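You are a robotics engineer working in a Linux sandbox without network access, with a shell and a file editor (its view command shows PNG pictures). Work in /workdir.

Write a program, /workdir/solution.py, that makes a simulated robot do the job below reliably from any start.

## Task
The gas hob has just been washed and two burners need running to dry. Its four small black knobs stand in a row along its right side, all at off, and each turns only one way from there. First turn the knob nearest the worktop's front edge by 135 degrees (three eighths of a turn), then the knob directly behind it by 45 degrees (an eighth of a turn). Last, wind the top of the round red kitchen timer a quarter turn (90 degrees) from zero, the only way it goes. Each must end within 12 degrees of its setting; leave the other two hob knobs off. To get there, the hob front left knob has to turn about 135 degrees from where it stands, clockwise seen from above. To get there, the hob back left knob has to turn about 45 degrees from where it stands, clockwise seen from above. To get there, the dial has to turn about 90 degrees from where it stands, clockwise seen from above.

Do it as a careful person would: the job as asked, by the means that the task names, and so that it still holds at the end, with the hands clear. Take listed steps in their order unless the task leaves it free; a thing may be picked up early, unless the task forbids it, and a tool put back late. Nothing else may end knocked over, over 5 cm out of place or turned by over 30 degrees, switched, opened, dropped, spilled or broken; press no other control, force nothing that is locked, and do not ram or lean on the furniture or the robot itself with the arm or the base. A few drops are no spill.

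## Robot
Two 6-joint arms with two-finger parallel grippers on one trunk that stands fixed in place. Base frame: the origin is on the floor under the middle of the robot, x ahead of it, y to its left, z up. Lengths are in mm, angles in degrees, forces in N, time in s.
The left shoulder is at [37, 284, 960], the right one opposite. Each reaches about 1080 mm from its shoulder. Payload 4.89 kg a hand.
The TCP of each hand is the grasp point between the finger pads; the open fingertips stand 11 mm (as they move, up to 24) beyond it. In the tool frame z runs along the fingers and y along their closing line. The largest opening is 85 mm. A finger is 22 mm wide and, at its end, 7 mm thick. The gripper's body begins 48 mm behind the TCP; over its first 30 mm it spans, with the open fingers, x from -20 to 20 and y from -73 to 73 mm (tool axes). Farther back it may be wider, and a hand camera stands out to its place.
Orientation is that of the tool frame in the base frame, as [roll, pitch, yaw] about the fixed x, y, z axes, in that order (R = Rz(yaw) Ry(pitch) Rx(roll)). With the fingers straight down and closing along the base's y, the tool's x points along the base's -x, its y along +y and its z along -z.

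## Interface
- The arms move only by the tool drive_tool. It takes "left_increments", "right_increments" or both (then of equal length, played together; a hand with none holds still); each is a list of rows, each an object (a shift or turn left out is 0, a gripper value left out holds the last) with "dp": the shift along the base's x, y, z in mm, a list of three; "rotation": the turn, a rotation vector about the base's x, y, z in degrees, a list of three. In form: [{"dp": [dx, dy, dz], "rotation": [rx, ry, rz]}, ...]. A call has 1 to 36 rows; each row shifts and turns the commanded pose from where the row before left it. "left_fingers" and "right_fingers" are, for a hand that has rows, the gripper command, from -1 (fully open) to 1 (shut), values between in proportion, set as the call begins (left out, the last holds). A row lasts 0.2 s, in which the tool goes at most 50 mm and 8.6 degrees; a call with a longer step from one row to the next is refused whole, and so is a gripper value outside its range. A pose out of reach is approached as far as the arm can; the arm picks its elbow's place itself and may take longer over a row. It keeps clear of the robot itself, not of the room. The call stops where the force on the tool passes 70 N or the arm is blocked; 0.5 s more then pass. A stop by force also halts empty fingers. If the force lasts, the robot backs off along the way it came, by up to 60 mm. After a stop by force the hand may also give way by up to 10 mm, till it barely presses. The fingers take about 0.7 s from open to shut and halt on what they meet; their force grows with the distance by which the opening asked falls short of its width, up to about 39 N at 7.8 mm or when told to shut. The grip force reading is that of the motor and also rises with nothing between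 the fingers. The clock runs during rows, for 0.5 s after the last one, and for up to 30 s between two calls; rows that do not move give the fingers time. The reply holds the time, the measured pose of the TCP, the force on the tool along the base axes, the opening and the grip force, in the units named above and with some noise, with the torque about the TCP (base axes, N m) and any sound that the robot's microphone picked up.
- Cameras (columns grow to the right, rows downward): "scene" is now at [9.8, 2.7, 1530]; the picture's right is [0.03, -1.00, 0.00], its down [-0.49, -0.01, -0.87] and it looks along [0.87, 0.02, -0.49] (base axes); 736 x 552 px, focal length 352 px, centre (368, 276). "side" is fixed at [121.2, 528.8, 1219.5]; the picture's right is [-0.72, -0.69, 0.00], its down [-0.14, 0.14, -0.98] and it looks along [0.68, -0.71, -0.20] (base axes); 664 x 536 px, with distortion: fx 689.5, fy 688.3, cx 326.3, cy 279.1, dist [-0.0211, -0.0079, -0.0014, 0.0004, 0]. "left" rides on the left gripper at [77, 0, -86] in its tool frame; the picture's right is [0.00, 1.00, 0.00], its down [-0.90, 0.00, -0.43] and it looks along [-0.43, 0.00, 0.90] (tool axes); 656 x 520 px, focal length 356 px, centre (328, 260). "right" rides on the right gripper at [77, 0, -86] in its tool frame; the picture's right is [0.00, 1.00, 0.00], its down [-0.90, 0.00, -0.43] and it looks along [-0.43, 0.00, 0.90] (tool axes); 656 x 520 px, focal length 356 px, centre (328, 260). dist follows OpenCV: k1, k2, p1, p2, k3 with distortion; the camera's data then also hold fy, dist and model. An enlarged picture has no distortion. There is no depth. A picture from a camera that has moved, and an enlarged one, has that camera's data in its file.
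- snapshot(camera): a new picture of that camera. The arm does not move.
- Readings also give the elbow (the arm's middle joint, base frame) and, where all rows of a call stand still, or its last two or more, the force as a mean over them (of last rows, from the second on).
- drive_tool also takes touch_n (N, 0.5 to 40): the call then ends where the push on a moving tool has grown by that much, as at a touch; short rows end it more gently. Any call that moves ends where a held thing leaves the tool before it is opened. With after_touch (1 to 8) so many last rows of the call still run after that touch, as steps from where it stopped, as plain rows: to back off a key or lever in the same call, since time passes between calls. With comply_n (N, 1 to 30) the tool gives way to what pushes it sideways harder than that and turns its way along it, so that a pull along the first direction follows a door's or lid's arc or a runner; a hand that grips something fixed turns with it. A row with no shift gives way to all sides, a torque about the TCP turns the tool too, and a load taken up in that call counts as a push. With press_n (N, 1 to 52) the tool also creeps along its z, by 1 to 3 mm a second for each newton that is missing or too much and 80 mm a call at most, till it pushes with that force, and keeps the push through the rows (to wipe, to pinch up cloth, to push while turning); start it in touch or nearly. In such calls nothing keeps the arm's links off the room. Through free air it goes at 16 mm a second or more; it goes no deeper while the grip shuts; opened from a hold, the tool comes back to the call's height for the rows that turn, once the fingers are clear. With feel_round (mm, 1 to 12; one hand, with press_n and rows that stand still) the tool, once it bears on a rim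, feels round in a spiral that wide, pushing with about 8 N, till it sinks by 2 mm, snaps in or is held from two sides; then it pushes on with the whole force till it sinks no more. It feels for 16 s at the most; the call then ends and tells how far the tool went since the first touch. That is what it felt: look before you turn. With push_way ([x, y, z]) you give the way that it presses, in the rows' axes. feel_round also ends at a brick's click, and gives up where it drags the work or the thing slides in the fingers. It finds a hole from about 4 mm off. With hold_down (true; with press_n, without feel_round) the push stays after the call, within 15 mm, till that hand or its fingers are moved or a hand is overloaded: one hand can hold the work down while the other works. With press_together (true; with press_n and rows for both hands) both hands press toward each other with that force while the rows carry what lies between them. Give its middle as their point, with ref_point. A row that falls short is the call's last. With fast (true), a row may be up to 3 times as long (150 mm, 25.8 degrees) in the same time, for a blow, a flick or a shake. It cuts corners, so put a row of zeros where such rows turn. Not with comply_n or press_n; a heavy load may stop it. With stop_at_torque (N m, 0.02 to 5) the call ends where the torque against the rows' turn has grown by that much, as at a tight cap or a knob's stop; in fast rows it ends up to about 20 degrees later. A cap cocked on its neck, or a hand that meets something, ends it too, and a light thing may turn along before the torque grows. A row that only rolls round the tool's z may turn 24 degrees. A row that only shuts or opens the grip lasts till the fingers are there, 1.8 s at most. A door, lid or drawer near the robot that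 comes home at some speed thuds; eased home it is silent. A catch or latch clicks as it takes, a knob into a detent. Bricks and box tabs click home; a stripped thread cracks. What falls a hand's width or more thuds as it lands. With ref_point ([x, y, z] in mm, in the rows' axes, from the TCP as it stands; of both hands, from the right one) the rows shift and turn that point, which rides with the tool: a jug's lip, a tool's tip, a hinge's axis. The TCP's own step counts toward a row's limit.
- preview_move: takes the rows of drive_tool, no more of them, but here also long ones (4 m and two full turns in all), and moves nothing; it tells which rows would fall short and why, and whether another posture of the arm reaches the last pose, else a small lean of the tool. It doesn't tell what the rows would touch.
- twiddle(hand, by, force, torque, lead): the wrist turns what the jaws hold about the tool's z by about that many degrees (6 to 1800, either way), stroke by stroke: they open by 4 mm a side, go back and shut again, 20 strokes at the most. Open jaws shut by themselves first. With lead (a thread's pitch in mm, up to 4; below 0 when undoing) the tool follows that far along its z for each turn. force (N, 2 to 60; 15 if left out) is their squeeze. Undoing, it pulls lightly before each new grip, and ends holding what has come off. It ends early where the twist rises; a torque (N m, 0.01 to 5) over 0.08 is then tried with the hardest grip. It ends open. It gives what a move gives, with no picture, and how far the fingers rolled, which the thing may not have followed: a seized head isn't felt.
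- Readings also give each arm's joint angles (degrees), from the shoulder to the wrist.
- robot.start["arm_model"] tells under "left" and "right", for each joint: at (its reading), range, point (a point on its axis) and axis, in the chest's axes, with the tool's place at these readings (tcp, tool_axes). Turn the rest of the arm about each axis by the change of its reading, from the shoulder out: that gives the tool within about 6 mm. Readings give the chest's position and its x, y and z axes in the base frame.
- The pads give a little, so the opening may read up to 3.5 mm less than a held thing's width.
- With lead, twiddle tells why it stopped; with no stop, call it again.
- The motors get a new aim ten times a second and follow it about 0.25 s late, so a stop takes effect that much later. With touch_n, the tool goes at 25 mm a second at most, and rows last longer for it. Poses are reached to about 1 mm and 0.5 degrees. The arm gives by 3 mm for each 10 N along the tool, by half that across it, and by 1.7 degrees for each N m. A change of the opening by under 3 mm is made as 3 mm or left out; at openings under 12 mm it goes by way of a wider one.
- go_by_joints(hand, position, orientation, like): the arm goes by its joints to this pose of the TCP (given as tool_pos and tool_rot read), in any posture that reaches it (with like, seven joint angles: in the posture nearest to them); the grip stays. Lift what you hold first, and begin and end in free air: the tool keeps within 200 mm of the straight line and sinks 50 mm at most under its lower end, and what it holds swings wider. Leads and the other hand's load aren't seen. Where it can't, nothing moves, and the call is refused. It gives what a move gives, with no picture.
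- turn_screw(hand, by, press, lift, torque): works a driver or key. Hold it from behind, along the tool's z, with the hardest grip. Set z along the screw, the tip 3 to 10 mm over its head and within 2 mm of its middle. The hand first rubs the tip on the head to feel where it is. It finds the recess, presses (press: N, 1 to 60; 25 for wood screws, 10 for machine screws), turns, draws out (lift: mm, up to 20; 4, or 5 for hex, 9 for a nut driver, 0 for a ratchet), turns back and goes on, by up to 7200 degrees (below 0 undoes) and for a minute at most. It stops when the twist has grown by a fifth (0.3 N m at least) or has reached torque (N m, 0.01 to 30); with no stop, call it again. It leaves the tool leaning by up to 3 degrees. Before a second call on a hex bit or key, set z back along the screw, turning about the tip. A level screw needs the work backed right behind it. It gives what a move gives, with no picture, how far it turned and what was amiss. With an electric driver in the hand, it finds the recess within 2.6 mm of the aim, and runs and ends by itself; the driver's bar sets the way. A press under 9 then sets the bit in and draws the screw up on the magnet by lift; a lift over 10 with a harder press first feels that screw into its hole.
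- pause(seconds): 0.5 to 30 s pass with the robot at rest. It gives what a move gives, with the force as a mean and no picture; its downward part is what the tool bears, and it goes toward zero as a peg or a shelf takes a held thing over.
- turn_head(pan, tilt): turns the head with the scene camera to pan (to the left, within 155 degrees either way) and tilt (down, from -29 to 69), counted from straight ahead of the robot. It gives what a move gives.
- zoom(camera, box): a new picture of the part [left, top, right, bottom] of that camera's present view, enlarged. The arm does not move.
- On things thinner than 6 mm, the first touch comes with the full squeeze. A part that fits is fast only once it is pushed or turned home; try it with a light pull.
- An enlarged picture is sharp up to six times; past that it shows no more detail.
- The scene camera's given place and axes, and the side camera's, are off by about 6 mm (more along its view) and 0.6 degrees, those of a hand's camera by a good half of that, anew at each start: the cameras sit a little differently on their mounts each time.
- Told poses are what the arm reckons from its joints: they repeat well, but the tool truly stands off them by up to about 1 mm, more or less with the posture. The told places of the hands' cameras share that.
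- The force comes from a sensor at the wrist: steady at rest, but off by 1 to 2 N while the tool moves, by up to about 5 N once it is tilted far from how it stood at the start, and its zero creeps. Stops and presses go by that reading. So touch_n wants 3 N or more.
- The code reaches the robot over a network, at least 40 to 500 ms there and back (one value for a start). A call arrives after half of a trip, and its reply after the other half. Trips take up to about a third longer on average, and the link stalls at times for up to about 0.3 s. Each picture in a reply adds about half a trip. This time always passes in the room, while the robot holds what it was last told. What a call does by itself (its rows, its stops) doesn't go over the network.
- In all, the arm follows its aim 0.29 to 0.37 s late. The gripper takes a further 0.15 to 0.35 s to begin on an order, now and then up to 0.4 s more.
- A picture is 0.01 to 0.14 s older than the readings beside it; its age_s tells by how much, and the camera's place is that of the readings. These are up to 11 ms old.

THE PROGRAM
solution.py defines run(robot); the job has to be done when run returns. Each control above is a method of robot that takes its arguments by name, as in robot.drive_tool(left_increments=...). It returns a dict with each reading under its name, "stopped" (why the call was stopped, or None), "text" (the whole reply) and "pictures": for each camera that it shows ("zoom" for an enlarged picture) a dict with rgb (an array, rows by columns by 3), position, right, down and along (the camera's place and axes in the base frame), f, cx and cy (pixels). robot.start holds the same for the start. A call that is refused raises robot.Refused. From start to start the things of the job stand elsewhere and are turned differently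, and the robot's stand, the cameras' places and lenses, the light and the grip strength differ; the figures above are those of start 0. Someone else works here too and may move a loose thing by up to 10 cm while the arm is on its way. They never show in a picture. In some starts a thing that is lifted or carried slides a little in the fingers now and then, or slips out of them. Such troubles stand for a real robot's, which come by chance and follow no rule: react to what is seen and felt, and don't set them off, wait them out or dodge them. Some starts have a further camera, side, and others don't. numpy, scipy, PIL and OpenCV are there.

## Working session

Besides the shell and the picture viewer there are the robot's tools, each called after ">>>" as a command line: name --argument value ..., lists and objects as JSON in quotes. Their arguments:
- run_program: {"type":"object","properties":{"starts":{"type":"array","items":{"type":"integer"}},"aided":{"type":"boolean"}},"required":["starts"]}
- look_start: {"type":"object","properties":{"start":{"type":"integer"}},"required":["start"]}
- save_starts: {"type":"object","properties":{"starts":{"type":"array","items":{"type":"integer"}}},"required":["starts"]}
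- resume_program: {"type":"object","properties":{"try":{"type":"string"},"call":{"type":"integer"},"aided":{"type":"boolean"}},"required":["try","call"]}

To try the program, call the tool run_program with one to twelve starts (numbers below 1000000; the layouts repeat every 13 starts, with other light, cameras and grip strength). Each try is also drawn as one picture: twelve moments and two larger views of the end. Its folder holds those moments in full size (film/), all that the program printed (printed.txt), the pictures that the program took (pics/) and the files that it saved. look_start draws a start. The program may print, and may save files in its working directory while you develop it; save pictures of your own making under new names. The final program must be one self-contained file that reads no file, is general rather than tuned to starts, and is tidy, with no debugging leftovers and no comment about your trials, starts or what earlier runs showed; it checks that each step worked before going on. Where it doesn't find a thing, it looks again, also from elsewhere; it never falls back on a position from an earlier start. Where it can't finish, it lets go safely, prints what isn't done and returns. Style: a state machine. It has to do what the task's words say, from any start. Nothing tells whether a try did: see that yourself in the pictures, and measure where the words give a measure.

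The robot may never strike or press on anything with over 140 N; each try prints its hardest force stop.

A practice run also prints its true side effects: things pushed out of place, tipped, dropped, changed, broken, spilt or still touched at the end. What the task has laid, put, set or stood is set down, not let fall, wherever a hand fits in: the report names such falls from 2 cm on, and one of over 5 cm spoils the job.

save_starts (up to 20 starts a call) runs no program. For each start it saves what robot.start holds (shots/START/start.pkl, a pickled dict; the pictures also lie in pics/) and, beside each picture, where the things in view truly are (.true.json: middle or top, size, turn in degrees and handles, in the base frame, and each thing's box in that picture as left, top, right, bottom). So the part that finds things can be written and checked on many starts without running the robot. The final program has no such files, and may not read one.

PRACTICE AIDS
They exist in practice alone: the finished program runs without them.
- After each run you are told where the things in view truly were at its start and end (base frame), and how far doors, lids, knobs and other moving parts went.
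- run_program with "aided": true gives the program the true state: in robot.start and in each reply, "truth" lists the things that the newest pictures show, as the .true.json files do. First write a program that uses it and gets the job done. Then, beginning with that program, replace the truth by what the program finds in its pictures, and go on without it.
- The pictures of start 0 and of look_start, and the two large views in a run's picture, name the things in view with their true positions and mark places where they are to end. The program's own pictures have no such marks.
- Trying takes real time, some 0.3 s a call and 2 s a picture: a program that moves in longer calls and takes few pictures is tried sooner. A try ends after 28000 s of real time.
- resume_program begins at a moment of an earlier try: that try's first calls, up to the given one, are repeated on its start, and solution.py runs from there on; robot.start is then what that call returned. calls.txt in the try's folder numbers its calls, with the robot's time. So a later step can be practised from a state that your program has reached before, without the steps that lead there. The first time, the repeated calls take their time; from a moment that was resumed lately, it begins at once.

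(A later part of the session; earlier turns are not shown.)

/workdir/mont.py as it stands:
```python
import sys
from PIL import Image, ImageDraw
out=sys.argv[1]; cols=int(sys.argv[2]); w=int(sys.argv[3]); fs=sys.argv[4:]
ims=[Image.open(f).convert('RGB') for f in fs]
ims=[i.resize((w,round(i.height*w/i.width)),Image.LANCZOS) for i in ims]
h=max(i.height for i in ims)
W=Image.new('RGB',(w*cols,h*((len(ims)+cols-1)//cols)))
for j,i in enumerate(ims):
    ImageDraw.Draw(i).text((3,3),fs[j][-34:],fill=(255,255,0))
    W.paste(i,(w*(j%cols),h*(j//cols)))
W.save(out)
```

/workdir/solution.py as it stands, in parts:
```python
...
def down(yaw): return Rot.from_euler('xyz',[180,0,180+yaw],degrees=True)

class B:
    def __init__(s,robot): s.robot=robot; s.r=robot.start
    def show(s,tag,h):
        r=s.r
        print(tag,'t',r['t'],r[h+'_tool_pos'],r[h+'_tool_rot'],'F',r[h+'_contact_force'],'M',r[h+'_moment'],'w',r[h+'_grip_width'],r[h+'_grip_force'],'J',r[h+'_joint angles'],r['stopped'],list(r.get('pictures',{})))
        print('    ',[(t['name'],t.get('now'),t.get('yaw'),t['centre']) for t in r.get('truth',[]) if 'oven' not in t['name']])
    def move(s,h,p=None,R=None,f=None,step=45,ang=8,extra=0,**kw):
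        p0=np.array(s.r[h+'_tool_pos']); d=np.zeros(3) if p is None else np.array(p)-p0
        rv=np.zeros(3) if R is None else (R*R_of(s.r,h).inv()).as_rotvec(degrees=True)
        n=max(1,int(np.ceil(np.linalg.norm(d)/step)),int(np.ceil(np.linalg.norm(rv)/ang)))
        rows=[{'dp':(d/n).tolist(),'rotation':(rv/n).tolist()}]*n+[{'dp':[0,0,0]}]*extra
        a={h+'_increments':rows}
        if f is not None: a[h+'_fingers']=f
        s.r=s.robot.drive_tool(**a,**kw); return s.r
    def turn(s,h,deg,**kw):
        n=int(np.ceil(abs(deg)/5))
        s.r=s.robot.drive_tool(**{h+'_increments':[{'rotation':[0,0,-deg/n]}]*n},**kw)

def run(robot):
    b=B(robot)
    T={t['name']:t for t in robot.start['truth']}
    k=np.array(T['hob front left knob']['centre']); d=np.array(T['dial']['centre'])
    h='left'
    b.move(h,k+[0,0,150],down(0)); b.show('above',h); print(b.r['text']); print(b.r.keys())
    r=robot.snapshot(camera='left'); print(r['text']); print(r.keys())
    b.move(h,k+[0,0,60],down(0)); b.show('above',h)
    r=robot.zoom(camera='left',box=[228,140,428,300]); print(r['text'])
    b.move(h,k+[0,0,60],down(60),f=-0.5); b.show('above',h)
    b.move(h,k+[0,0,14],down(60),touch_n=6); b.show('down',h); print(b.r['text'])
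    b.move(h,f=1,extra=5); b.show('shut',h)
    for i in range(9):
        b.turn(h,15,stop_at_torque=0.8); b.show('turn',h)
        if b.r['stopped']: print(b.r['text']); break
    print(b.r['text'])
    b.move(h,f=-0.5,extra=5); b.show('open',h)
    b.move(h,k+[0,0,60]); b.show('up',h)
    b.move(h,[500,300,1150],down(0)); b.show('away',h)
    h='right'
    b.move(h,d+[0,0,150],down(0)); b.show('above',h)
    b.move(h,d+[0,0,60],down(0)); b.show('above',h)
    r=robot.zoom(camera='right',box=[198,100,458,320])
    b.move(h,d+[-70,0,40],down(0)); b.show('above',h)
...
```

View /workdir/pics/a.png

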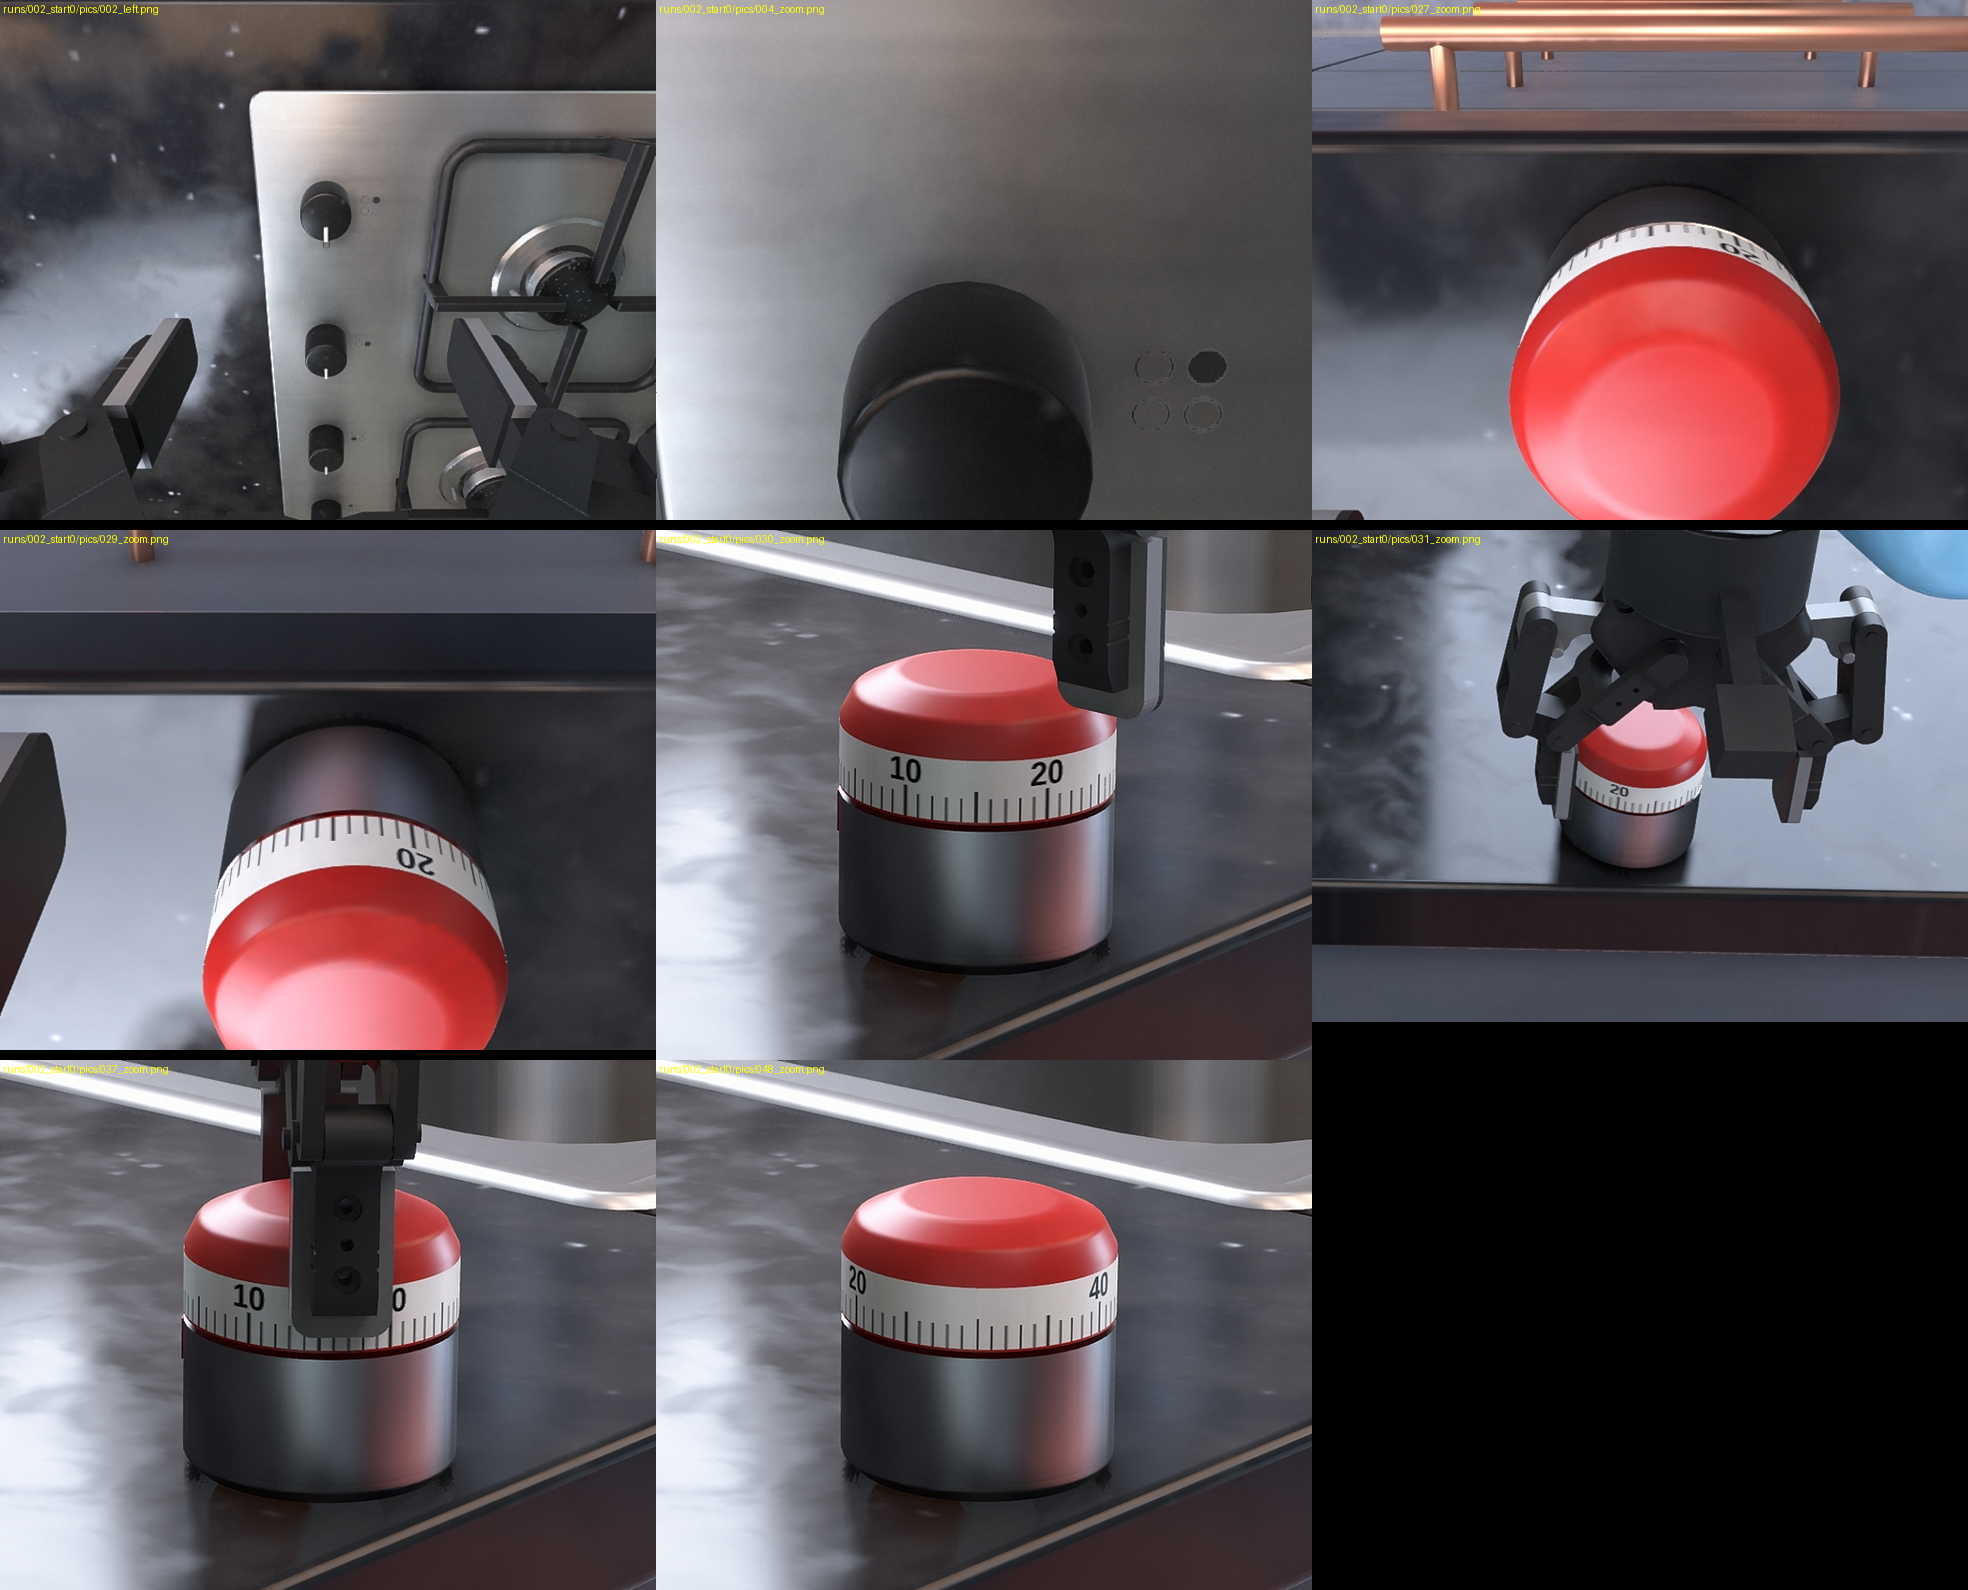

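```bash
cd /workdir; python3 - <<'E'
s=open('solution.py').read()
head=s[:s.index('def run(robot)')]
head=head.replace("if 'oven' not in t['name']","if t['name'] in s.names").replace("s.r=robot.start","s.r=robot.start; s.names=('dial','kitchen timer')").replace(",list(r.get('pictures',{})))",",end=' ')")
open('xhead.py','w').write(head)
open('solution.py','w').write(head+'''
def run(robot):
    b=B(robot); h='right'
    b.show('start',h)
    b.r=robot.drive_tool(right_increments=[{'dp':[0,0,0]}]*6,press_n=15); b.show('press',h); print(b.r['text'][-500:])
    for i in range(6):
        b.turn(h,15,press_n=15); b.show('turn',h)
        if b.r['stopped']: print(b.r['text']); break
    print(b.r['text'][-500:])
    b.move(h,f=-1,extra=5); b.show('open',h)
    p=np.array(b.r['right_tool_pos'])
    b.move(h,p+[0,0,80]); b.show('up',h)
    for i in range(3):
        b.r=robot.pause(seconds=30); b.show('pause',h); 
    print(b.r['text'][-400:], b.r.keys())
''')
E
```

```text
(no output)
```

>>> resume_program --try "002_start0" --call 29 --aided true

```text
start 0: the program ran to its end; ended at 149 s after 12 calls; force stops 0; side effects: none; picture: runs/003_start0/film.png
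truly, at the start (base frame, mm): hob front left knob middle [750.0, 165.0, 930.0], turned to 0.0 degrees (shut 0.0, open 160.0); hob back left knob middle [870.0, 165.0, 930.0], turned to 0.0 degrees (shut 0.0, open 160.0); dial middle [667.0, -161.0, 958.0], turned to 0.0 degrees (shut 0.0, open 355.0); kitchen timer middle [667.0, -161.0, 927.0], turned 128.0 degrees; oven temperature dial middle [639.0, 240.0, 810.0], turned to 0.0 degrees (shut 0.0, open 260.0)
truly, at the end (base frame, mm): hob front left knob middle [750.0, 165.0, 930.0], turned to 132.9 degrees (shut 0.0, open 160.0); hob back left knob middle [870.0, 165.0, 930.0], turned to 0.0 degrees (shut 0.0, open 160.0); dial middle [669.0, -164.0, 958.0], turned to 50.1 degrees (shut 0.0, open 355.0); kitchen timer middle [669.0, -164.0, 927.0], turned 98.0 degrees; top cutlery unit drawer middle [843.0, -140.0, 756.0], slid to 0.0 (shut 0.0, open 445.0); block of washing-up soap middle [980.0, -290.0, 929.0], turned 84.0 degrees; soap dish middle [980.0, -290.0, 917.0], turned 84.0 degrees; oven temperature dial middle [639.0, 240.0, 810.0], turned to 0.0 degrees (shut 0.0, open 260.0)
truly, parts that move: hob front left knob turns from 0 (shut) to 160 (open) degrees: 0 at the start, 0 to 132.9 on the way, 132.9 at the end; hob back left knob turns from 0 (shut) to 160 (open) degrees: 0 at the start, 0 to 0 on the way, 0 at the end; dial turns from 0 (shut) to 355 (open) degrees: 0 at the start, 0 to 59.8 on the way, 50.1 at the end; oven temperature dial turns from 0 (shut) to 260 (open) degrees: 0 at the start, 0 to 0 on the way, 0 at the end; hob back right knob turns from 0 (shut) to 160 (open) degrees: 0 at the start, 0 to 0 on the way, 0 at the end; hob front right knob turns from 0 (shut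) to 160 (open) degrees: 0 at the start, 0 to 0 on the way, 0 at the end; top cutlery unit drawer slides from 0 (shut) to 445 (open) mm: 0 at the start, 0 to 0 on the way, 0 at the end; oven mode dial turns from 0 (shut) to 270 (open) degrees: 0 at the start, 0 to 0 on the way, 0 at the end
h: 61.6
right_grip_force: 38.6
right_joint angles: [11.5, 24.9, 0.0, 85.1, 110.1, 90.5, 56.0]
right_elbow: [233.8, -378.0, 1346.0]
right joints allow a turn about the tool's z of: [110.0, -230.0]
chest position: [-0.3, -0.1, 960.0]
chest axes: [[1.0, 0.0, 0.0003], [0.0, 1.0, 0.0], [-0.0003, 0.0, 1.0]]
head pan, tilt: [1.6, 29.3]
open t 56.2 [668.3, -162.2, 969.9] [-179.8, 0.5, 135.4] F [0.9, 0.2, 0.1] M [-0.02, 0.12, -0.01] w 85.3 0.1 J [11.5, 24.8, 0.0, 85.2, 110.1, 90.5, 56.0] None      [('dial', 59.4, None, [669.0, -164.0, 958.0]), ('kitchen timer', None, 98.0, [669.0, -164.0, 927.0])]
up t 57.4 [667.1, -161.5, 1042.4] [-179.8, 0.5, 135.0] F [0.6, 0.3, 0.1] M [-0.04, 0.06, 0.0] w 85.3 0.0 J [11.6, 22.1, 0.0, 78.1, 100.4, 90.5, 56.6] None      [('dial', 59.3, None, [669.0, -164.0, 958.0]), ('kitchen timer', None, 98.0, [669.0, -164.0, 927.0])]
pause t 88.0 [667.1, -161.4, 1042.7] [-179.8, 0.5, 134.9] F [0.2, 0.5, 0.1] M [-0.08, 0.03, -0.01] w 85.3 0.1 J [11.6, 22.1, 0.0, 78.0, 100.3, 90.5, 56.6] None      [('dial', 56.2, None, [669.0, -164.0, 958.0]), ('kitchen timer', None, 98.0, [669.0, -164.0, 927.0])]
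pause t 118.7 [667.1, -161.4, 1042.7] [-179.8, 0.5, 134.9] F [0.5, 0.1, 0.3] M [0.0, 0.07, -0.01] w 85.3 0.1 J [11.6, 22.1, 0.0, 78.0, 100.3, 90.5, 56.6] None      [('dial', 53.2, None, [669.0, -164.0, 958.0]), ('kitchen timer', None, 98.0, [669.0, -164.0, 927.0])]
pause t 149.4 [667.1, -161.4, 1042.7] [-179.8, 0.5, 134.9] F [0.5, 0.5, 0.1] M [-0.07, 0.06, 0.0] w 85.3 0.2 J [11.6, 22.1, 0.0, 78.0, 100.3, 90.5, 56.6] None      [('dial', 50.1, None, [669.0, -164.0, 958.0]), ('kitchen timer', None, 98.0, [669.0, -164.0, 927.0])]
[-179.8, 0.5, 134.9]
right_contact_force: [0.5, 0.5, 0.1]
right_mean force: [0.41, 0.36, 0.28]
right_moment: [-0.07, 0.06, 0.0]
right_grip_width: 85.3
right_grip_force: 0.2
right_joint angles: [11.6, 22.1, 0.0, 78.0, 100.3, 90.5, 56.6]
right_elbow: [215.0, -380.9, 1353.8]
chest position: [-0.1, -0.1, 960.0]
chest axes: [[1.0, 0.0, 0.0], [0.0, 1.0, 0.0], [0.0, 0.0, 1.0]]
head pan, tilt: [1.6, 29.3] dict_keys(['stopped', 'text', 't', 'left_tool_pos', 'left_tool_rot', 'left_contact_force', 'left_mean force', 'left_moment', 'left_grip_width', 'left_grip_force', 'left_joint angles', 'left_elbow', 'right_tool_pos', 'right_tool_rot', 'right_contact_force', 'right_mean force', 'right_moment', 'right_grip_width', 'right_grip_force', 'right_joint angles', 'right_elbow', 'chest position', 'chest axes', 'head pan, tilt', 'truth', 'pictures'])
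```

```bash
cd /workdir; d=$(ls -d runs/* | tail -1); echo $d; grep -E "^(start|press|turn|open|up|pause)" $d/printed.txt | sed 's/J \[[^]]*\]//' | cut -c1-300
```

```text
runs/003_start0
start t 43.0 [667.2, -161.3, 970.6] [-179.9, 0.1, -135.0] F [-0.5, 0.5, 0.1] M [-0.06, -0.08, 0.03] w 61.6 38.6  None      [('dial', 0.3, None, [668.0, -162.0, 958.0]), ('kitchen timer', None, 128.0, [668.0, -162.0, 927.0])]
press t 44.9 [667.4, -161.0, 970.5] [-179.8, 0.3, -135.0] F [1.1, -1.8, 13.8] M [0.01, 0.31, 0.05] w 61.6 38.4  None      [('dial', 0.3, None, [668.0, -162.0, 958.0]), ('kitchen timer', None, 128.0, [668.0, -162.0, 927.0])]
turn t 46.3 [667.7, -161.1, 970.4] [-179.8, 0.6, -149.8] F [-0.1, 0.0, 15.7] M [-0.4, -0.04, 0.08] w 61.6 38.6  None      [('dial', 10.5, None, [669.0, -162.0, 958.0]), ('kitchen timer', None, 124.0, [669.0, -162.0, 927.0])]
turn t 47.7 [668.3, -161.1, 970.1] [-179.8, 0.5, -164.6] F [-1.9, -2.5, 19.2] M [-0.19, -0.08, 0.08] w 61.6 38.5  None      [('dial', 21.1, None, [669.0, -162.0, 958.0]), ('kitchen timer', None, 119.0, [669.0, -162.0, 927.0])]
turn t 49.1 [668.5, -161.2, 970.1] [-179.7, 0.6, -179.9] F [-0.1, -2.5, 14.6] M [0.25, -0.04, 0.02] w 61.6 38.1  None      [('dial', 31.6, None, [669.0, -162.0, 958.0]), ('kitchen timer', None, 115.0, [669.0, -162.0, 927.0])]
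turn t 50.5 [668.5, -161.2, 970.0] [-179.8, 0.7, 165.3] F [2.0, 1.4, 12.6] M [-0.15, 0.2, 0.05] w 61.6 38.5  None      [('dial', 42.9, None, [669.0, -163.0, 958.0]), ('kitchen timer', None, 111.0, [669.0, -163.0, 927.0])]
turn t 51.8 [668.9, -162.3, 969.9] [-179.8, 0.5, 150.4] F [3.1, -0.6, 15.3] M [-0.44, 0.09, 0.04] w 61.6 38.7  None      [('dial', 51.3, None, [670.0, -164.0, 958.0]), ('kitchen timer', None, 104.0, [670.0, -164.0, 927.0])]
turn t 53.2 [668.3, -162.1, 969.9] [-179.8, 0.5, 135.5] F [2.0, -2.8, 15.1] M [-0.17, 0.38, 0.06] w 61.6 38.6  None      [('dial', 59.8, None, [669.0, -164.0, 958.0]), ('kitchen timer', None, 98.0, [669.0, -164.0, 927.0])]
open t 56.2 [668.3, -162.2, 969.9] [-179.8, 0.5, 135.4] F [0.9, 0.2, 0.1] M [-0.02, 0.12, -0.01] w 85.3 0.1  None      [('dial', 59.4, None, [669.0, -164.0, 958.0]), ('kitchen timer', None, 98.0, [669.0, -164.0, 927.0])]
up t 57.4 [667.1, -161.5, 1042.4] [-179.8, 0.5, 135.0] F [0.6, 0.3, 0.1] M [-0.04, 0.06, 0.0] w 85.3 0.0  None      [('dial', 59.3, None, [669.0, -164.0, 958.0]), ('kitchen timer', None, 98.0, [669.0, -164.0, 927.0])]
pause t 88.0 [667.1, -161.4, 1042.7] [-179.8, 0.5, 134.9] F [0.2, 0.5, 0.1] M [-0.08, 0.03, -0.01] w 85.3 0.1  None      [('dial', 56.2, None, [669.0, -164.0, 958.0]), ('kitchen timer', None, 98.0, [669.0, -164.0, 927.0])]
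pause t 118.7 [667.1, -161.4, 1042.7] [-179.8, 0.5, 134.9] F [0.5, 0.1, 0.3] M [0.0, 0.07, -0.01] w 85.3 0.1  None      [('dial', 53.2, None, [669.0, -164.0, 958.0]), ('kitchen timer', None, 98.0, [669.0, -164.0, 927.0])]
pause t 149.4 [667.1, -161.4, 1042.7] [-179.8, 0.5, 134.9] F [0.5, 0.5, 0.1] M [-0.07, 0.06, 0.0] w 85.3 0.2  None      [('dial', 50.1, None, [669.0, -164.0, 958.0]), ('kitchen timer', None, 98.0, [669.0, -164.0, 927.0])]
```

```bash
cd /workdir; cat xhead.py > solution.py; cat >> solution.py <<'E'
def st(b):
    T={t['name']:t for t in b.r['truth']}
    return T['dial']['now'],T['kitchen timer']['yaw']
def run(robot):
    b=B(robot); h='right'
    for F,per in ((25,5),(35,5),(45,5),(25,15),(35,15)):
        T={t['name']:t for t in b.r['truth']}
        c=np.array(T['dial']['centre'])
        b.move(h,f=-1,extra=3)
        b.move(h,c+[-0.7,0.7,12],down(30))
        b.move(h,f=1,extra=3); b.show('shut',h)
        a0=st(b)
        b.r=robot.drive_tool(right_increments=[{'dp':[0,0,0]}]*6,press_n=F); b.show('press',h)
        n=int(60/per)
        b.r=robot.drive_tool(right_increments=[{'rotation':[0,0,-per]}]*n,press_n=F); b.show('turn',h)
        a1=st(b)
        print('RES',F,per,'dial',a1[0]-a0[0],'body',a1[1]-a0[1])
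    b.move(h,f=-1,extra=5); b.show('open',h)
    p=np.array(b.r['right_tool_pos'])
    b.move(h,p+[0,0,80]); b.show('up',h)
    print('.'*2500)
E
```

```text
(no output)
```

>>> resume_program --try "002_start0" --call 29 --aided true

```text
start 0: the program ran to its end; ended at 104 s after 27 calls; force stops 0; side effects: none; picture: runs/004_start0/film.png
truly, at the start (base frame, mm): hob front left knob middle [750.0, 165.0, 930.0], turned to 0.0 degrees (shut 0.0, open 160.0); hob back left knob middle [870.0, 165.0, 930.0], turned to 0.0 degrees (shut 0.0, open 160.0); dial middle [667.0, -161.0, 958.0], turned to 0.0 degrees (shut 0.0, open 355.0); kitchen timer middle [667.0, -161.0, 927.0], turned 128.0 degrees; oven temperature dial middle [639.0, 240.0, 810.0], turned to 0.0 degrees (shut 0.0, open 260.0)
truly, at the end (base frame, mm): hob front left knob middle [750.0, 165.0, 930.0], turned to 132.9 degrees (shut 0.0, open 160.0); hob back left knob middle [870.0, 165.0, 930.0], turned to 0.0 degrees (shut 0.0, open 160.0); dial middle [674.0, -171.0, 958.0], turned to 48.7 degrees (shut 0.0, open 355.0); kitchen timer middle [674.0, -171.0, 927.0], turned -89.0 degrees; top cutlery unit drawer middle [843.0, -140.0, 756.0], slid to 0.0 (shut 0.0, open 445.0); block of washing-up soap middle [980.0, -290.0, 929.0], turned 84.0 degrees; soap dish middle [980.0, -290.0, 917.0], turned 84.0 degrees; oven temperature dial middle [639.0, 240.0, 810.0], turned to 0.0 degrees (shut 0.0, open 260.0)
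truly, parts that move: hob front left knob turns from 0 (shut) to 160 (open) degrees: 0 at the start, 0 to 132.9 on the way, 132.9 at the end; hob back left knob turns from 0 (shut) to 160 (open) degrees: 0 at the start, 0 to 0 on the way, 0 at the end; dial turns from 0 (shut) to 355 (open) degrees: 0 at the start, 0 to 57.1 on the way, 48.7 at the end; oven temperature dial turns from 0 (shut) to 260 (open) degrees: 0 at the start, 0 to 0 on the way, 0 at the end; top cutlery unit drawer slides from 0 (shut) to 445 (open) mm: 0 at the start, 0 to 0 on the way, 0 at the end; second cutlery unit drawer slides from 0 (shut) to 445 (open) mm: 0 at the start, 0 to 0 on the way, 0 at the end
......................................................................................................................................................................................................................................................................................................................................................................................................................................................................................................................................................................................................................................................................................................................................................................................................................................................................................................................................................................................................................................................................................................................................................................................................................................................................................................................................................................................................................................................................................................................................................................................................................................................................................................................................................................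.............................................................................................................................................................................................................................................................................................................................................................................................................................................................................................................................................................................................................................................................................................................................................................................................................................
```

```bash
cd /workdir; d=$(ls -d runs/* | tail -1); echo $d; grep -E "^(start|shut|press|turn|open|up|pause|RES)" $d/printed.txt | sed 's/J \[[^]]*\]//' | cut -c1-300
```

```text
runs/004_start0
shut t 48.5 [667.4, -161.6, 969.6] [-179.9, 0.1, -149.8] F [0.4, 0.2, 0.2] M [0.02, 0.0, 0.01] w 61.3 38.8  None      [('dial', 0.3, None, [668.0, -162.0, 958.0]), ('kitchen timer', None, 128.0, [668.0, -162.0, 927.0])]
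press t 50.5 [667.6, -161.5, 969.2] [-179.8, 0.5, -149.8] F [-5.8, -1.0, 25.7] M [-0.23, 0.13, 0.13] w 61.3 38.7  None      [('dial', 0.3, None, [668.0, -162.0, 958.0]), ('kitchen timer', None, 128.0, [668.0, -162.0, 927.0])]
turn t 53.9 [668.4, -161.1, 968.6] [179.9, 0.8, 150.4] F [-3.1, -0.7, 26.4] M [-0.01, -0.13, 0.15] w 61.3 38.7  None      [('dial', 56.9, None, [669.0, -163.0, 958.0]), ('kitchen timer', None, 125.0, [669.0, -163.0, 927.0])]
RES 25 5 dial 56.6 body -3.0
shut t 61.0 [667.0, -162.6, 957.8] [-179.5, -0.4, -150.0] F [-1.0, 0.3, 0.8] M [-0.08, -0.11, 0.01] w 61.6 38.4  None      [('dial', 56.4, None, [670.0, -163.0, 958.0]), ('kitchen timer', None, 125.0, [670.0, -163.0, 927.0])]
press t 63.0 [667.3, -162.4, 954.0] [-179.6, 0.3, -150.4] F [-4.3, -2.1, 29.5] M [0.04, -0.03, -0.22] w 61.6 39.0  None      [('dial', 56.3, None, [670.0, -162.0, 958.0]), ('kitchen timer', None, 125.0, [670.0, -162.0, 927.0])]
turn t 66.1 [668.2, -162.4, 933.3] [179.9, -0.1, 150.2] F [3.2, 2.1, 26.9] M [-0.36, 0.53, 0.13] w 61.3 36.8  None      [('dial', 55.1, None, [670.0, -164.0, 958.0]), ('kitchen timer', None, 70.0, [670.0, -164.0, 927.0])]
RES 35 5 dial -1.2999999999999972 body -55.0
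shut t 73.0 [667.2, -163.4, 956.2] [-179.9, -0.3, -150.1] F [0.0, 0.1, -0.2] M [0.01, 0.0, 0.01] w 61.6 38.9  None      [('dial', 54.4, None, [669.0, -163.0, 958.0]), ('kitchen timer', None, 70.0, [669.0, -163.0, 927.0])]
press t 75.0 [667.9, -162.8, 944.8] [-179.8, 0.4, -150.5] F [-3.3, 0.5, 29.4] M [0.09, -0.04, -0.22] w 61.6 38.7  None      [('dial', 54.1, None, [669.0, -163.0, 958.0]), ('kitchen timer', None, 71.0, [669.0, -163.0, 927.0])]
turn t 78.2 [671.1, -165.5, 931.7] [-179.4, 0.1, 150.1] F [6.3, -0.2, 42.0] M [-0.82, 0.68, 0.27] w 62.4 38.7  None      [('dial', 57.1, None, [672.0, -167.0, 958.0]), ('kitchen timer', None, 19.0, [672.0, -167.0, 927.0])]
RES 45 5 dial 2.700000000000003 body -51.0
shut t 85.6 [666.0, -165.4, 947.9] [179.9, -0.3, -150.2] F [-1.1, -0.1, 2.2] M [0.15, -0.15, 0.01] w 62.1 38.3  None      [('dial', 50.2, None, [670.0, -164.0, 958.0]), ('kitchen timer', None, 29.0, [670.0, -164.0, 927.0])]
press t 87.5 [666.1, -165.3, 947.7] [-180.0, 0.1, -150.2] F [-5.5, -2.3, 25.9] M [0.03, -0.1, 0.02] w 62.1 38.9  None      [('dial', 50.2, None, [670.0, -164.0, 958.0]), ('kitchen timer', None, 29.0, [670.0, -164.0, 927.0])]
turn t 89.2 [667.9, -165.4, 946.8] [179.6, 0.2, 150.6] F [1.9, 0.3, 25.5] M [-0.39, -0.09, 0.34] w 62.1 38.4  None      [('dial', 50.2, None, [673.0, -169.0, 958.0]), ('kitchen timer', None, -29.0, [673.0, -169.0, 927.0])]
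RES 25 15 dial 0.0 body -58.0
shut t 95.9 [669.3, -168.9, 959.0] [-179.8, -0.4, -150.6] F [-1.4, 0.5, -0.6] M [-0.06, -0.24, -0.01] w 62.1 39.0  None      [('dial', 49.5, None, [672.0, -168.0, 958.0]), ('kitchen timer', None, -29.0, [672.0, -168.0, 927.0])]
press t 97.9 [669.9, -168.5, 955.3] [-179.7, 0.3, -150.2] F [-3.9, -1.5, 30.6] M [0.03, -0.03, 0.21] w 61.6 38.6  None      [('dial', 49.5, None, [673.0, -168.0, 958.0]), ('kitchen timer', None, -29.0, [673.0, -168.0, 927.0])]
turn t 99.4 [671.5, -168.7, 949.9] [179.9, 0.0, 149.9] F [0.2, -0.2, 27.8] M [-0.23, 0.02, 0.37] w 61.6 39.2  None      [('dial', 49.2, None, [674.0, -171.0, 958.0]), ('kitchen timer', None, -89.0, [674.0, -171.0, 927.0])]
RES 35 15 dial -0.29999999999999716 body -60.0
open t 102.4 [671.5, -168.7, 950.0] [179.9, 0.1, 149.9] F [1.1, 0.8, 0.4] M [-0.1, 0.14, -0.01] w 85.3 0.1  None      [('dial', 48.9, None, [674.0, -171.0, 958.0]), ('kitchen timer', None, -89.0, [674.0, -171.0, 927.0])]
up t 103.6 [669.1, -168.7, 1015.6] [-179.8, -0.5, 149.2] F [0.0, -0.3, -0.6] M [0.05, -0.02, 0.01] w 85.3 0.0  None      [('dial', 48.7, None, [674.0, -171.0, 958.0]), ('kitchen timer', None, -89.0, [674.0, -171.0, 927.0])]
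```

```bash
cd /workdir; cat xhead.py > solution.py; cat >> solution.py <<'E'
def st(b):
    T={t['name']:t for t in b.r['truth']}
    return T['dial']['now'],T['kitchen timer']['yaw']
def run(robot):
    b=B(robot); h='right'
    b.move(h,f=-1,extra=3)
    for W,F in ((56,35),(52,35),(46,35),(36,35),(52,45)):
        T={t['name']:t for t in b.r['truth']}
        c=np.array(T['dial']['centre'])
        b.move(h,np.array(b.r['right_tool_pos'])+[0,0,50])
        b.move(h,c+[-0.7,0.7,45],down(30),f=1-2*W/85.3,extra=2)
        b.move(h,c+[-0.7,0.7,42],down(30)); b.show('start',h)
        b.move(h,c+[-0.7,0.7,15],down(30),step=2,touch_n=5); b.show('shut',h)
        a0=st(b)
        b.r=robot.drive_tool(right_increments=[{'dp':[0,0,0]}]*6,press_n=F); b.show('press',h)
        robot.zoom(camera='side',box=[335,295,445,385])
        n=12
        b.r=robot.drive_tool(right_increments=[{'rotation':[0,0,-5]}]*n,press_n=F); b.show('turn',h)
        robot.zoom(camera='side',box=[335,295,445,385])
        a1=st(b)
        print('RES',W,F,'dial',a1[0]-a0[0],'body',a1[1]-a0[1])
    p=np.array(b.r['right_tool_pos'])
    b.move(h,p+[0,0,80]); b.show('up',h)
    print(' '*2500)
E
```

```text
(no output)
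```

>>> resume_program --try "002_start0" --call 29 --aided true

```text
start 0: the program ran to its end; ended at 114 s after 42 calls; force stops 0; side effects: timer was pushed out of place; timer/top is still touched; picture: runs/005_start0/film.png
truly, at the start (base frame, mm): hob front left knob middle [750.0, 165.0, 930.0], turned to 0.0 degrees (shut 0.0, open 160.0); hob back left knob middle [870.0, 165.0, 930.0], turned to 0.0 degrees (shut 0.0, open 160.0); dial middle [667.0, -161.0, 958.0], turned to 0.0 degrees (shut 0.0, open 355.0); kitchen timer middle [667.0, -161.0, 927.0], turned 128.0 degrees; oven temperature dial middle [639.0, 240.0, 810.0], turned to 0.0 degrees (shut 0.0, open 260.0)
truly, at the end (base frame, mm): hob front left knob middle [750.0, 165.0, 930.0], turned to 132.9 degrees (shut 0.0, open 160.0); hob back left knob middle [870.0, 165.0, 930.0], turned to 0.0 degrees (shut 0.0, open 160.0); dial middle [670.0, -162.0, 1016.0], turned to 276.9 degrees (shut 0.0, open 355.0); kitchen timer middle [670.0, -162.0, 985.0], turned -14.0 degrees; top cutlery unit drawer middle [843.0, -140.0, 756.0], slid to 0.0 (shut 0.0, open 445.0); block of washing-up soap middle [980.0, -290.0, 929.0], turned 84.0 degrees; soap dish middle [980.0, -290.0, 917.0], turned 84.0 degrees; oven temperature dial middle [639.0, 240.0, 810.0], turned to 0.0 degrees (shut 0.0, open 260.0)
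truly, parts that move: hob front left knob turns from 0 (shut) to 160 (open) degrees: 0 at the start, 0 to 132.9 on the way, 132.9 at the end; hob back left knob turns from 0 (shut) to 160 (open) degrees: 0 at the start, 0 to 0 on the way, 0 at the end; dial turns from 0 (shut) to 355 (open) degrees: 0 at the start, 0 to 276.9 on the way, 276.9 at the end; oven temperature dial turns from 0 (shut) to 260 (open) degrees: 0 at the start, 0 to 0 on the way, 0 at the end; top cutlery unit drawer slides from 0 (shut) to 445 (open) mm: 0 at the start, 0 to 0 on the way, 0 at the end; second cutlery unit drawer slides from 0 (shut) to 445 (open) mm: 0 at the start, 0 to 0 on the way, 0 at the end
```

```bash
cd /workdir; d=$(ls -d runs/* | tail -1); echo $d; grep -E "^(start|shut|press|turn|open|up|pause|RES)" $d/printed.txt | sed 's/J \[[^]]*\]//; s/, (.kitchen timer., None,//' | cut -c1-200;  python3 mont.py pics/a.png 5 330 $d/pics/*zoom.png
```

```text
runs/005_start0
start t 48.9 [667.1, -161.2, 1000.1] [-179.9, 0.0, -150.3] F [-0.5, 0.4, 0.6] M [-0.06, -0.09, 0.02] w 56.4 0.1  None      [('dial', 0.3, None, [668.0, -162.0, 958.0]) 128.0, [668.0, -162.0, 927.0])]
shut t 52.0 [667.4, -161.1, 983.4] [179.7, 0.3, -149.8] F [0.3, 0.8, 0.6] M [-0.08, 0.01, 0.02] w 57.2 18.6  stopped in row 12 (right hand): the force on the tool changed by as much as was asked; the 
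press t 54.0 [667.3, -161.1, 983.2] [179.8, 0.8, -149.8] F [-6.4, -1.7, 34.8] M [-0.08, 0.13, 0.0] w 57.5 17.5  None      [('dial', 0.3, None, [668.0, -162.0, 958.0]) 128.0, [668.0, -162.0, 927.0])]
turn t 57.5 [667.6, -160.9, 982.6] [179.9, 0.5, 150.5] F [-5.9, -1.5, 36.2] M [-0.27, 0.32, 0.13] w 58.1 20.6  None      [('dial', 59.4, None, [668.0, -162.0, 958.0]) 128.0, [668.0, -162.0, 927.0])]
RES 56 35 dial 59.1 body 0.0
start t 62.6 [667.6, -162.2, 1000.3] [179.9, -0.2, -150.0] F [0.2, 0.1, -1.4] M [0.0, 0.01, 0.02] w 58.1 19.6  None      [('dial', 59.4, None, [668.0, -163.0, 975.0]) -172.0, [668.0, -163.0, 945.0])]
shut t 65.7 [667.6, -161.2, 982.8] [-179.9, 0.3, -149.9] F [0.0, 0.3, -0.5] M [0.0, 0.05, 0.03] w 58.1 20.2  stopped in row 12 (right hand): the force on the tool changed by as much as was asked; the 
press t 67.7 [667.6, -161.3, 982.7] [-179.9, 0.6, -149.9] F [-5.8, -2.0, 31.7] M [-0.14, 0.09, 0.05] w 58.1 20.4  None      [('dial', 59.4, None, [668.0, -162.0, 958.0]) -172.0, [668.0, -162.0, 927.0]
turn t 71.1 [667.9, -161.1, 982.4] [-179.9, 0.5, 150.4] F [-6.2, -1.6, 34.4] M [-0.28, 0.33, 0.09] w 58.3 21.7  None      [('dial', 118.7, None, [668.0, -162.0, 958.0]) -172.0, [668.0, -162.0, 927.0])
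RES 52 35 dial 59.300000000000004 body 0.0
start t 76.3 [666.4, -161.6, 1000.0] [-180.0, 0.1, -149.9] F [0.0, -0.2, -2.4] M [0.05, -0.03, 0.02] w 58.3 38.0  None      [('dial', 118.8, None, [667.0, -163.0, 975.0]) -113.0, [667.0, -163.0, 945.0
shut t 79.5 [667.9, -161.4, 982.6] [-179.9, 0.3, -149.9] F [0.0, 0.3, -0.1] M [-0.02, -0.04, 0.03] w 58.3 37.5  stopped in row 13 (right hand): the force on the tool changed by as much as was asked; t
press t 81.5 [668.3, -161.0, 982.6] [-179.8, 0.5, -149.9] F [-1.7, -3.2, 30.1] M [0.36, 0.23, -0.06] w 58.3 38.4  None      [('dial', 118.8, None, [669.0, -162.0, 958.0]) -113.0, [669.0, -162.0, 927.0
turn t 84.9 [669.6, -161.0, 982.4] [-180.0, 1.1, 150.2] F [-2.0, -2.6, 37.3] M [-0.53, 0.29, 0.03] w 58.3 38.3  None      [('dial', 169.9, None, [670.0, -162.0, 958.0]) -121.0, [670.0, -162.0, 927.0])
RES 46 35 dial 51.10000000000001 body -8.0
start t 90.0 [669.2, -160.8, 1000.2] [-180.0, -0.1, -149.7] F [0.0, 0.2, -2.0] M [-0.02, -0.03, 0.01] w 58.3 37.6  None      [('dial', 169.9, None, [669.0, -162.0, 975.0]) -61.0, [669.0, -162.0, 945.0
shut t 93.1 [669.0, -161.1, 982.8] [-180.0, 0.1, -149.8] F [-0.6, 0.0, 0.2] M [-0.04, -0.04, 0.01] w 58.3 37.3  stopped in row 12 (right hand): the force on the tool changed by as much as was asked; t
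press t 95.1 [669.4, -161.1, 982.5] [-179.9, 0.5, -149.8] F [-3.1, -5.0, 29.0] M [0.28, 0.29, 0.06] w 58.3 37.8  None      [('dial', 170.1, None, [670.0, -162.0, 958.0]) -61.0, [670.0, -162.0, 927.0])
turn t 98.5 [671.0, -160.8, 982.5] [179.9, 0.9, 150.1] F [2.9, 0.9, 30.1] M [-0.56, 0.3, 0.15] w 58.3 37.4  None      [('dial', 217.5, None, [671.0, -162.0, 958.0]) -74.0, [671.0, -162.0, 927.0])]
RES 36 35 dial 47.599999999999994 body -13.0
start t 103.7 [669.6, -161.2, 1000.1] [179.8, -0.1, -149.7] F [-0.2, -0.3, -1.7] M [0.05, -0.05, 0.02] w 58.3 23.9  None      [('dial', 217.6, None, [669.0, -162.0, 975.0]) -13.0, [669.0, -163.0, 945.
shut t 106.7 [669.7, -161.3, 982.7] [179.8, -0.1, -149.8] F [-0.7, 0.1, 0.3] M [-0.06, -0.05, 0.01] w 58.1 23.3  stopped in row 12 (right hand): the force on the tool changed by as much as was asked; 
press t 108.6 [669.4, -161.2, 982.3] [-180.0, 0.5, -150.2] F [-8.8, -3.2, 42.4] M [-0.08, 0.07, 0.02] w 58.3 23.9  None      [('dial', 217.5, None, [670.0, -162.0, 958.0]) -14.0, [670.0, -162.0, 927.0
turn t 112.1 [669.7, -161.3, 981.8] [-179.8, 0.6, 150.1] F [-6.7, -2.4, 42.9] M [-0.4, 0.56, 0.1] w 58.9 25.4  None      [('dial', 276.8, None, [670.0, -162.0, 958.0]) -14.0, [670.0, -162.0, 927.0])]
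RES 52 45 dial 59.30000000000001 body -1.0
up t 113.5 [670.2, -161.4, 1039.6] [-180.0, -0.1, 150.0] F [0.6, 0.2, -2.5] M [-0.03, 0.08, 0.01] w 58.9 25.6  None      [('dial', 276.9, None, [670.0, -162.0, 1016.0]) -14.0, [670.0, -162.0, 985.0])]
```

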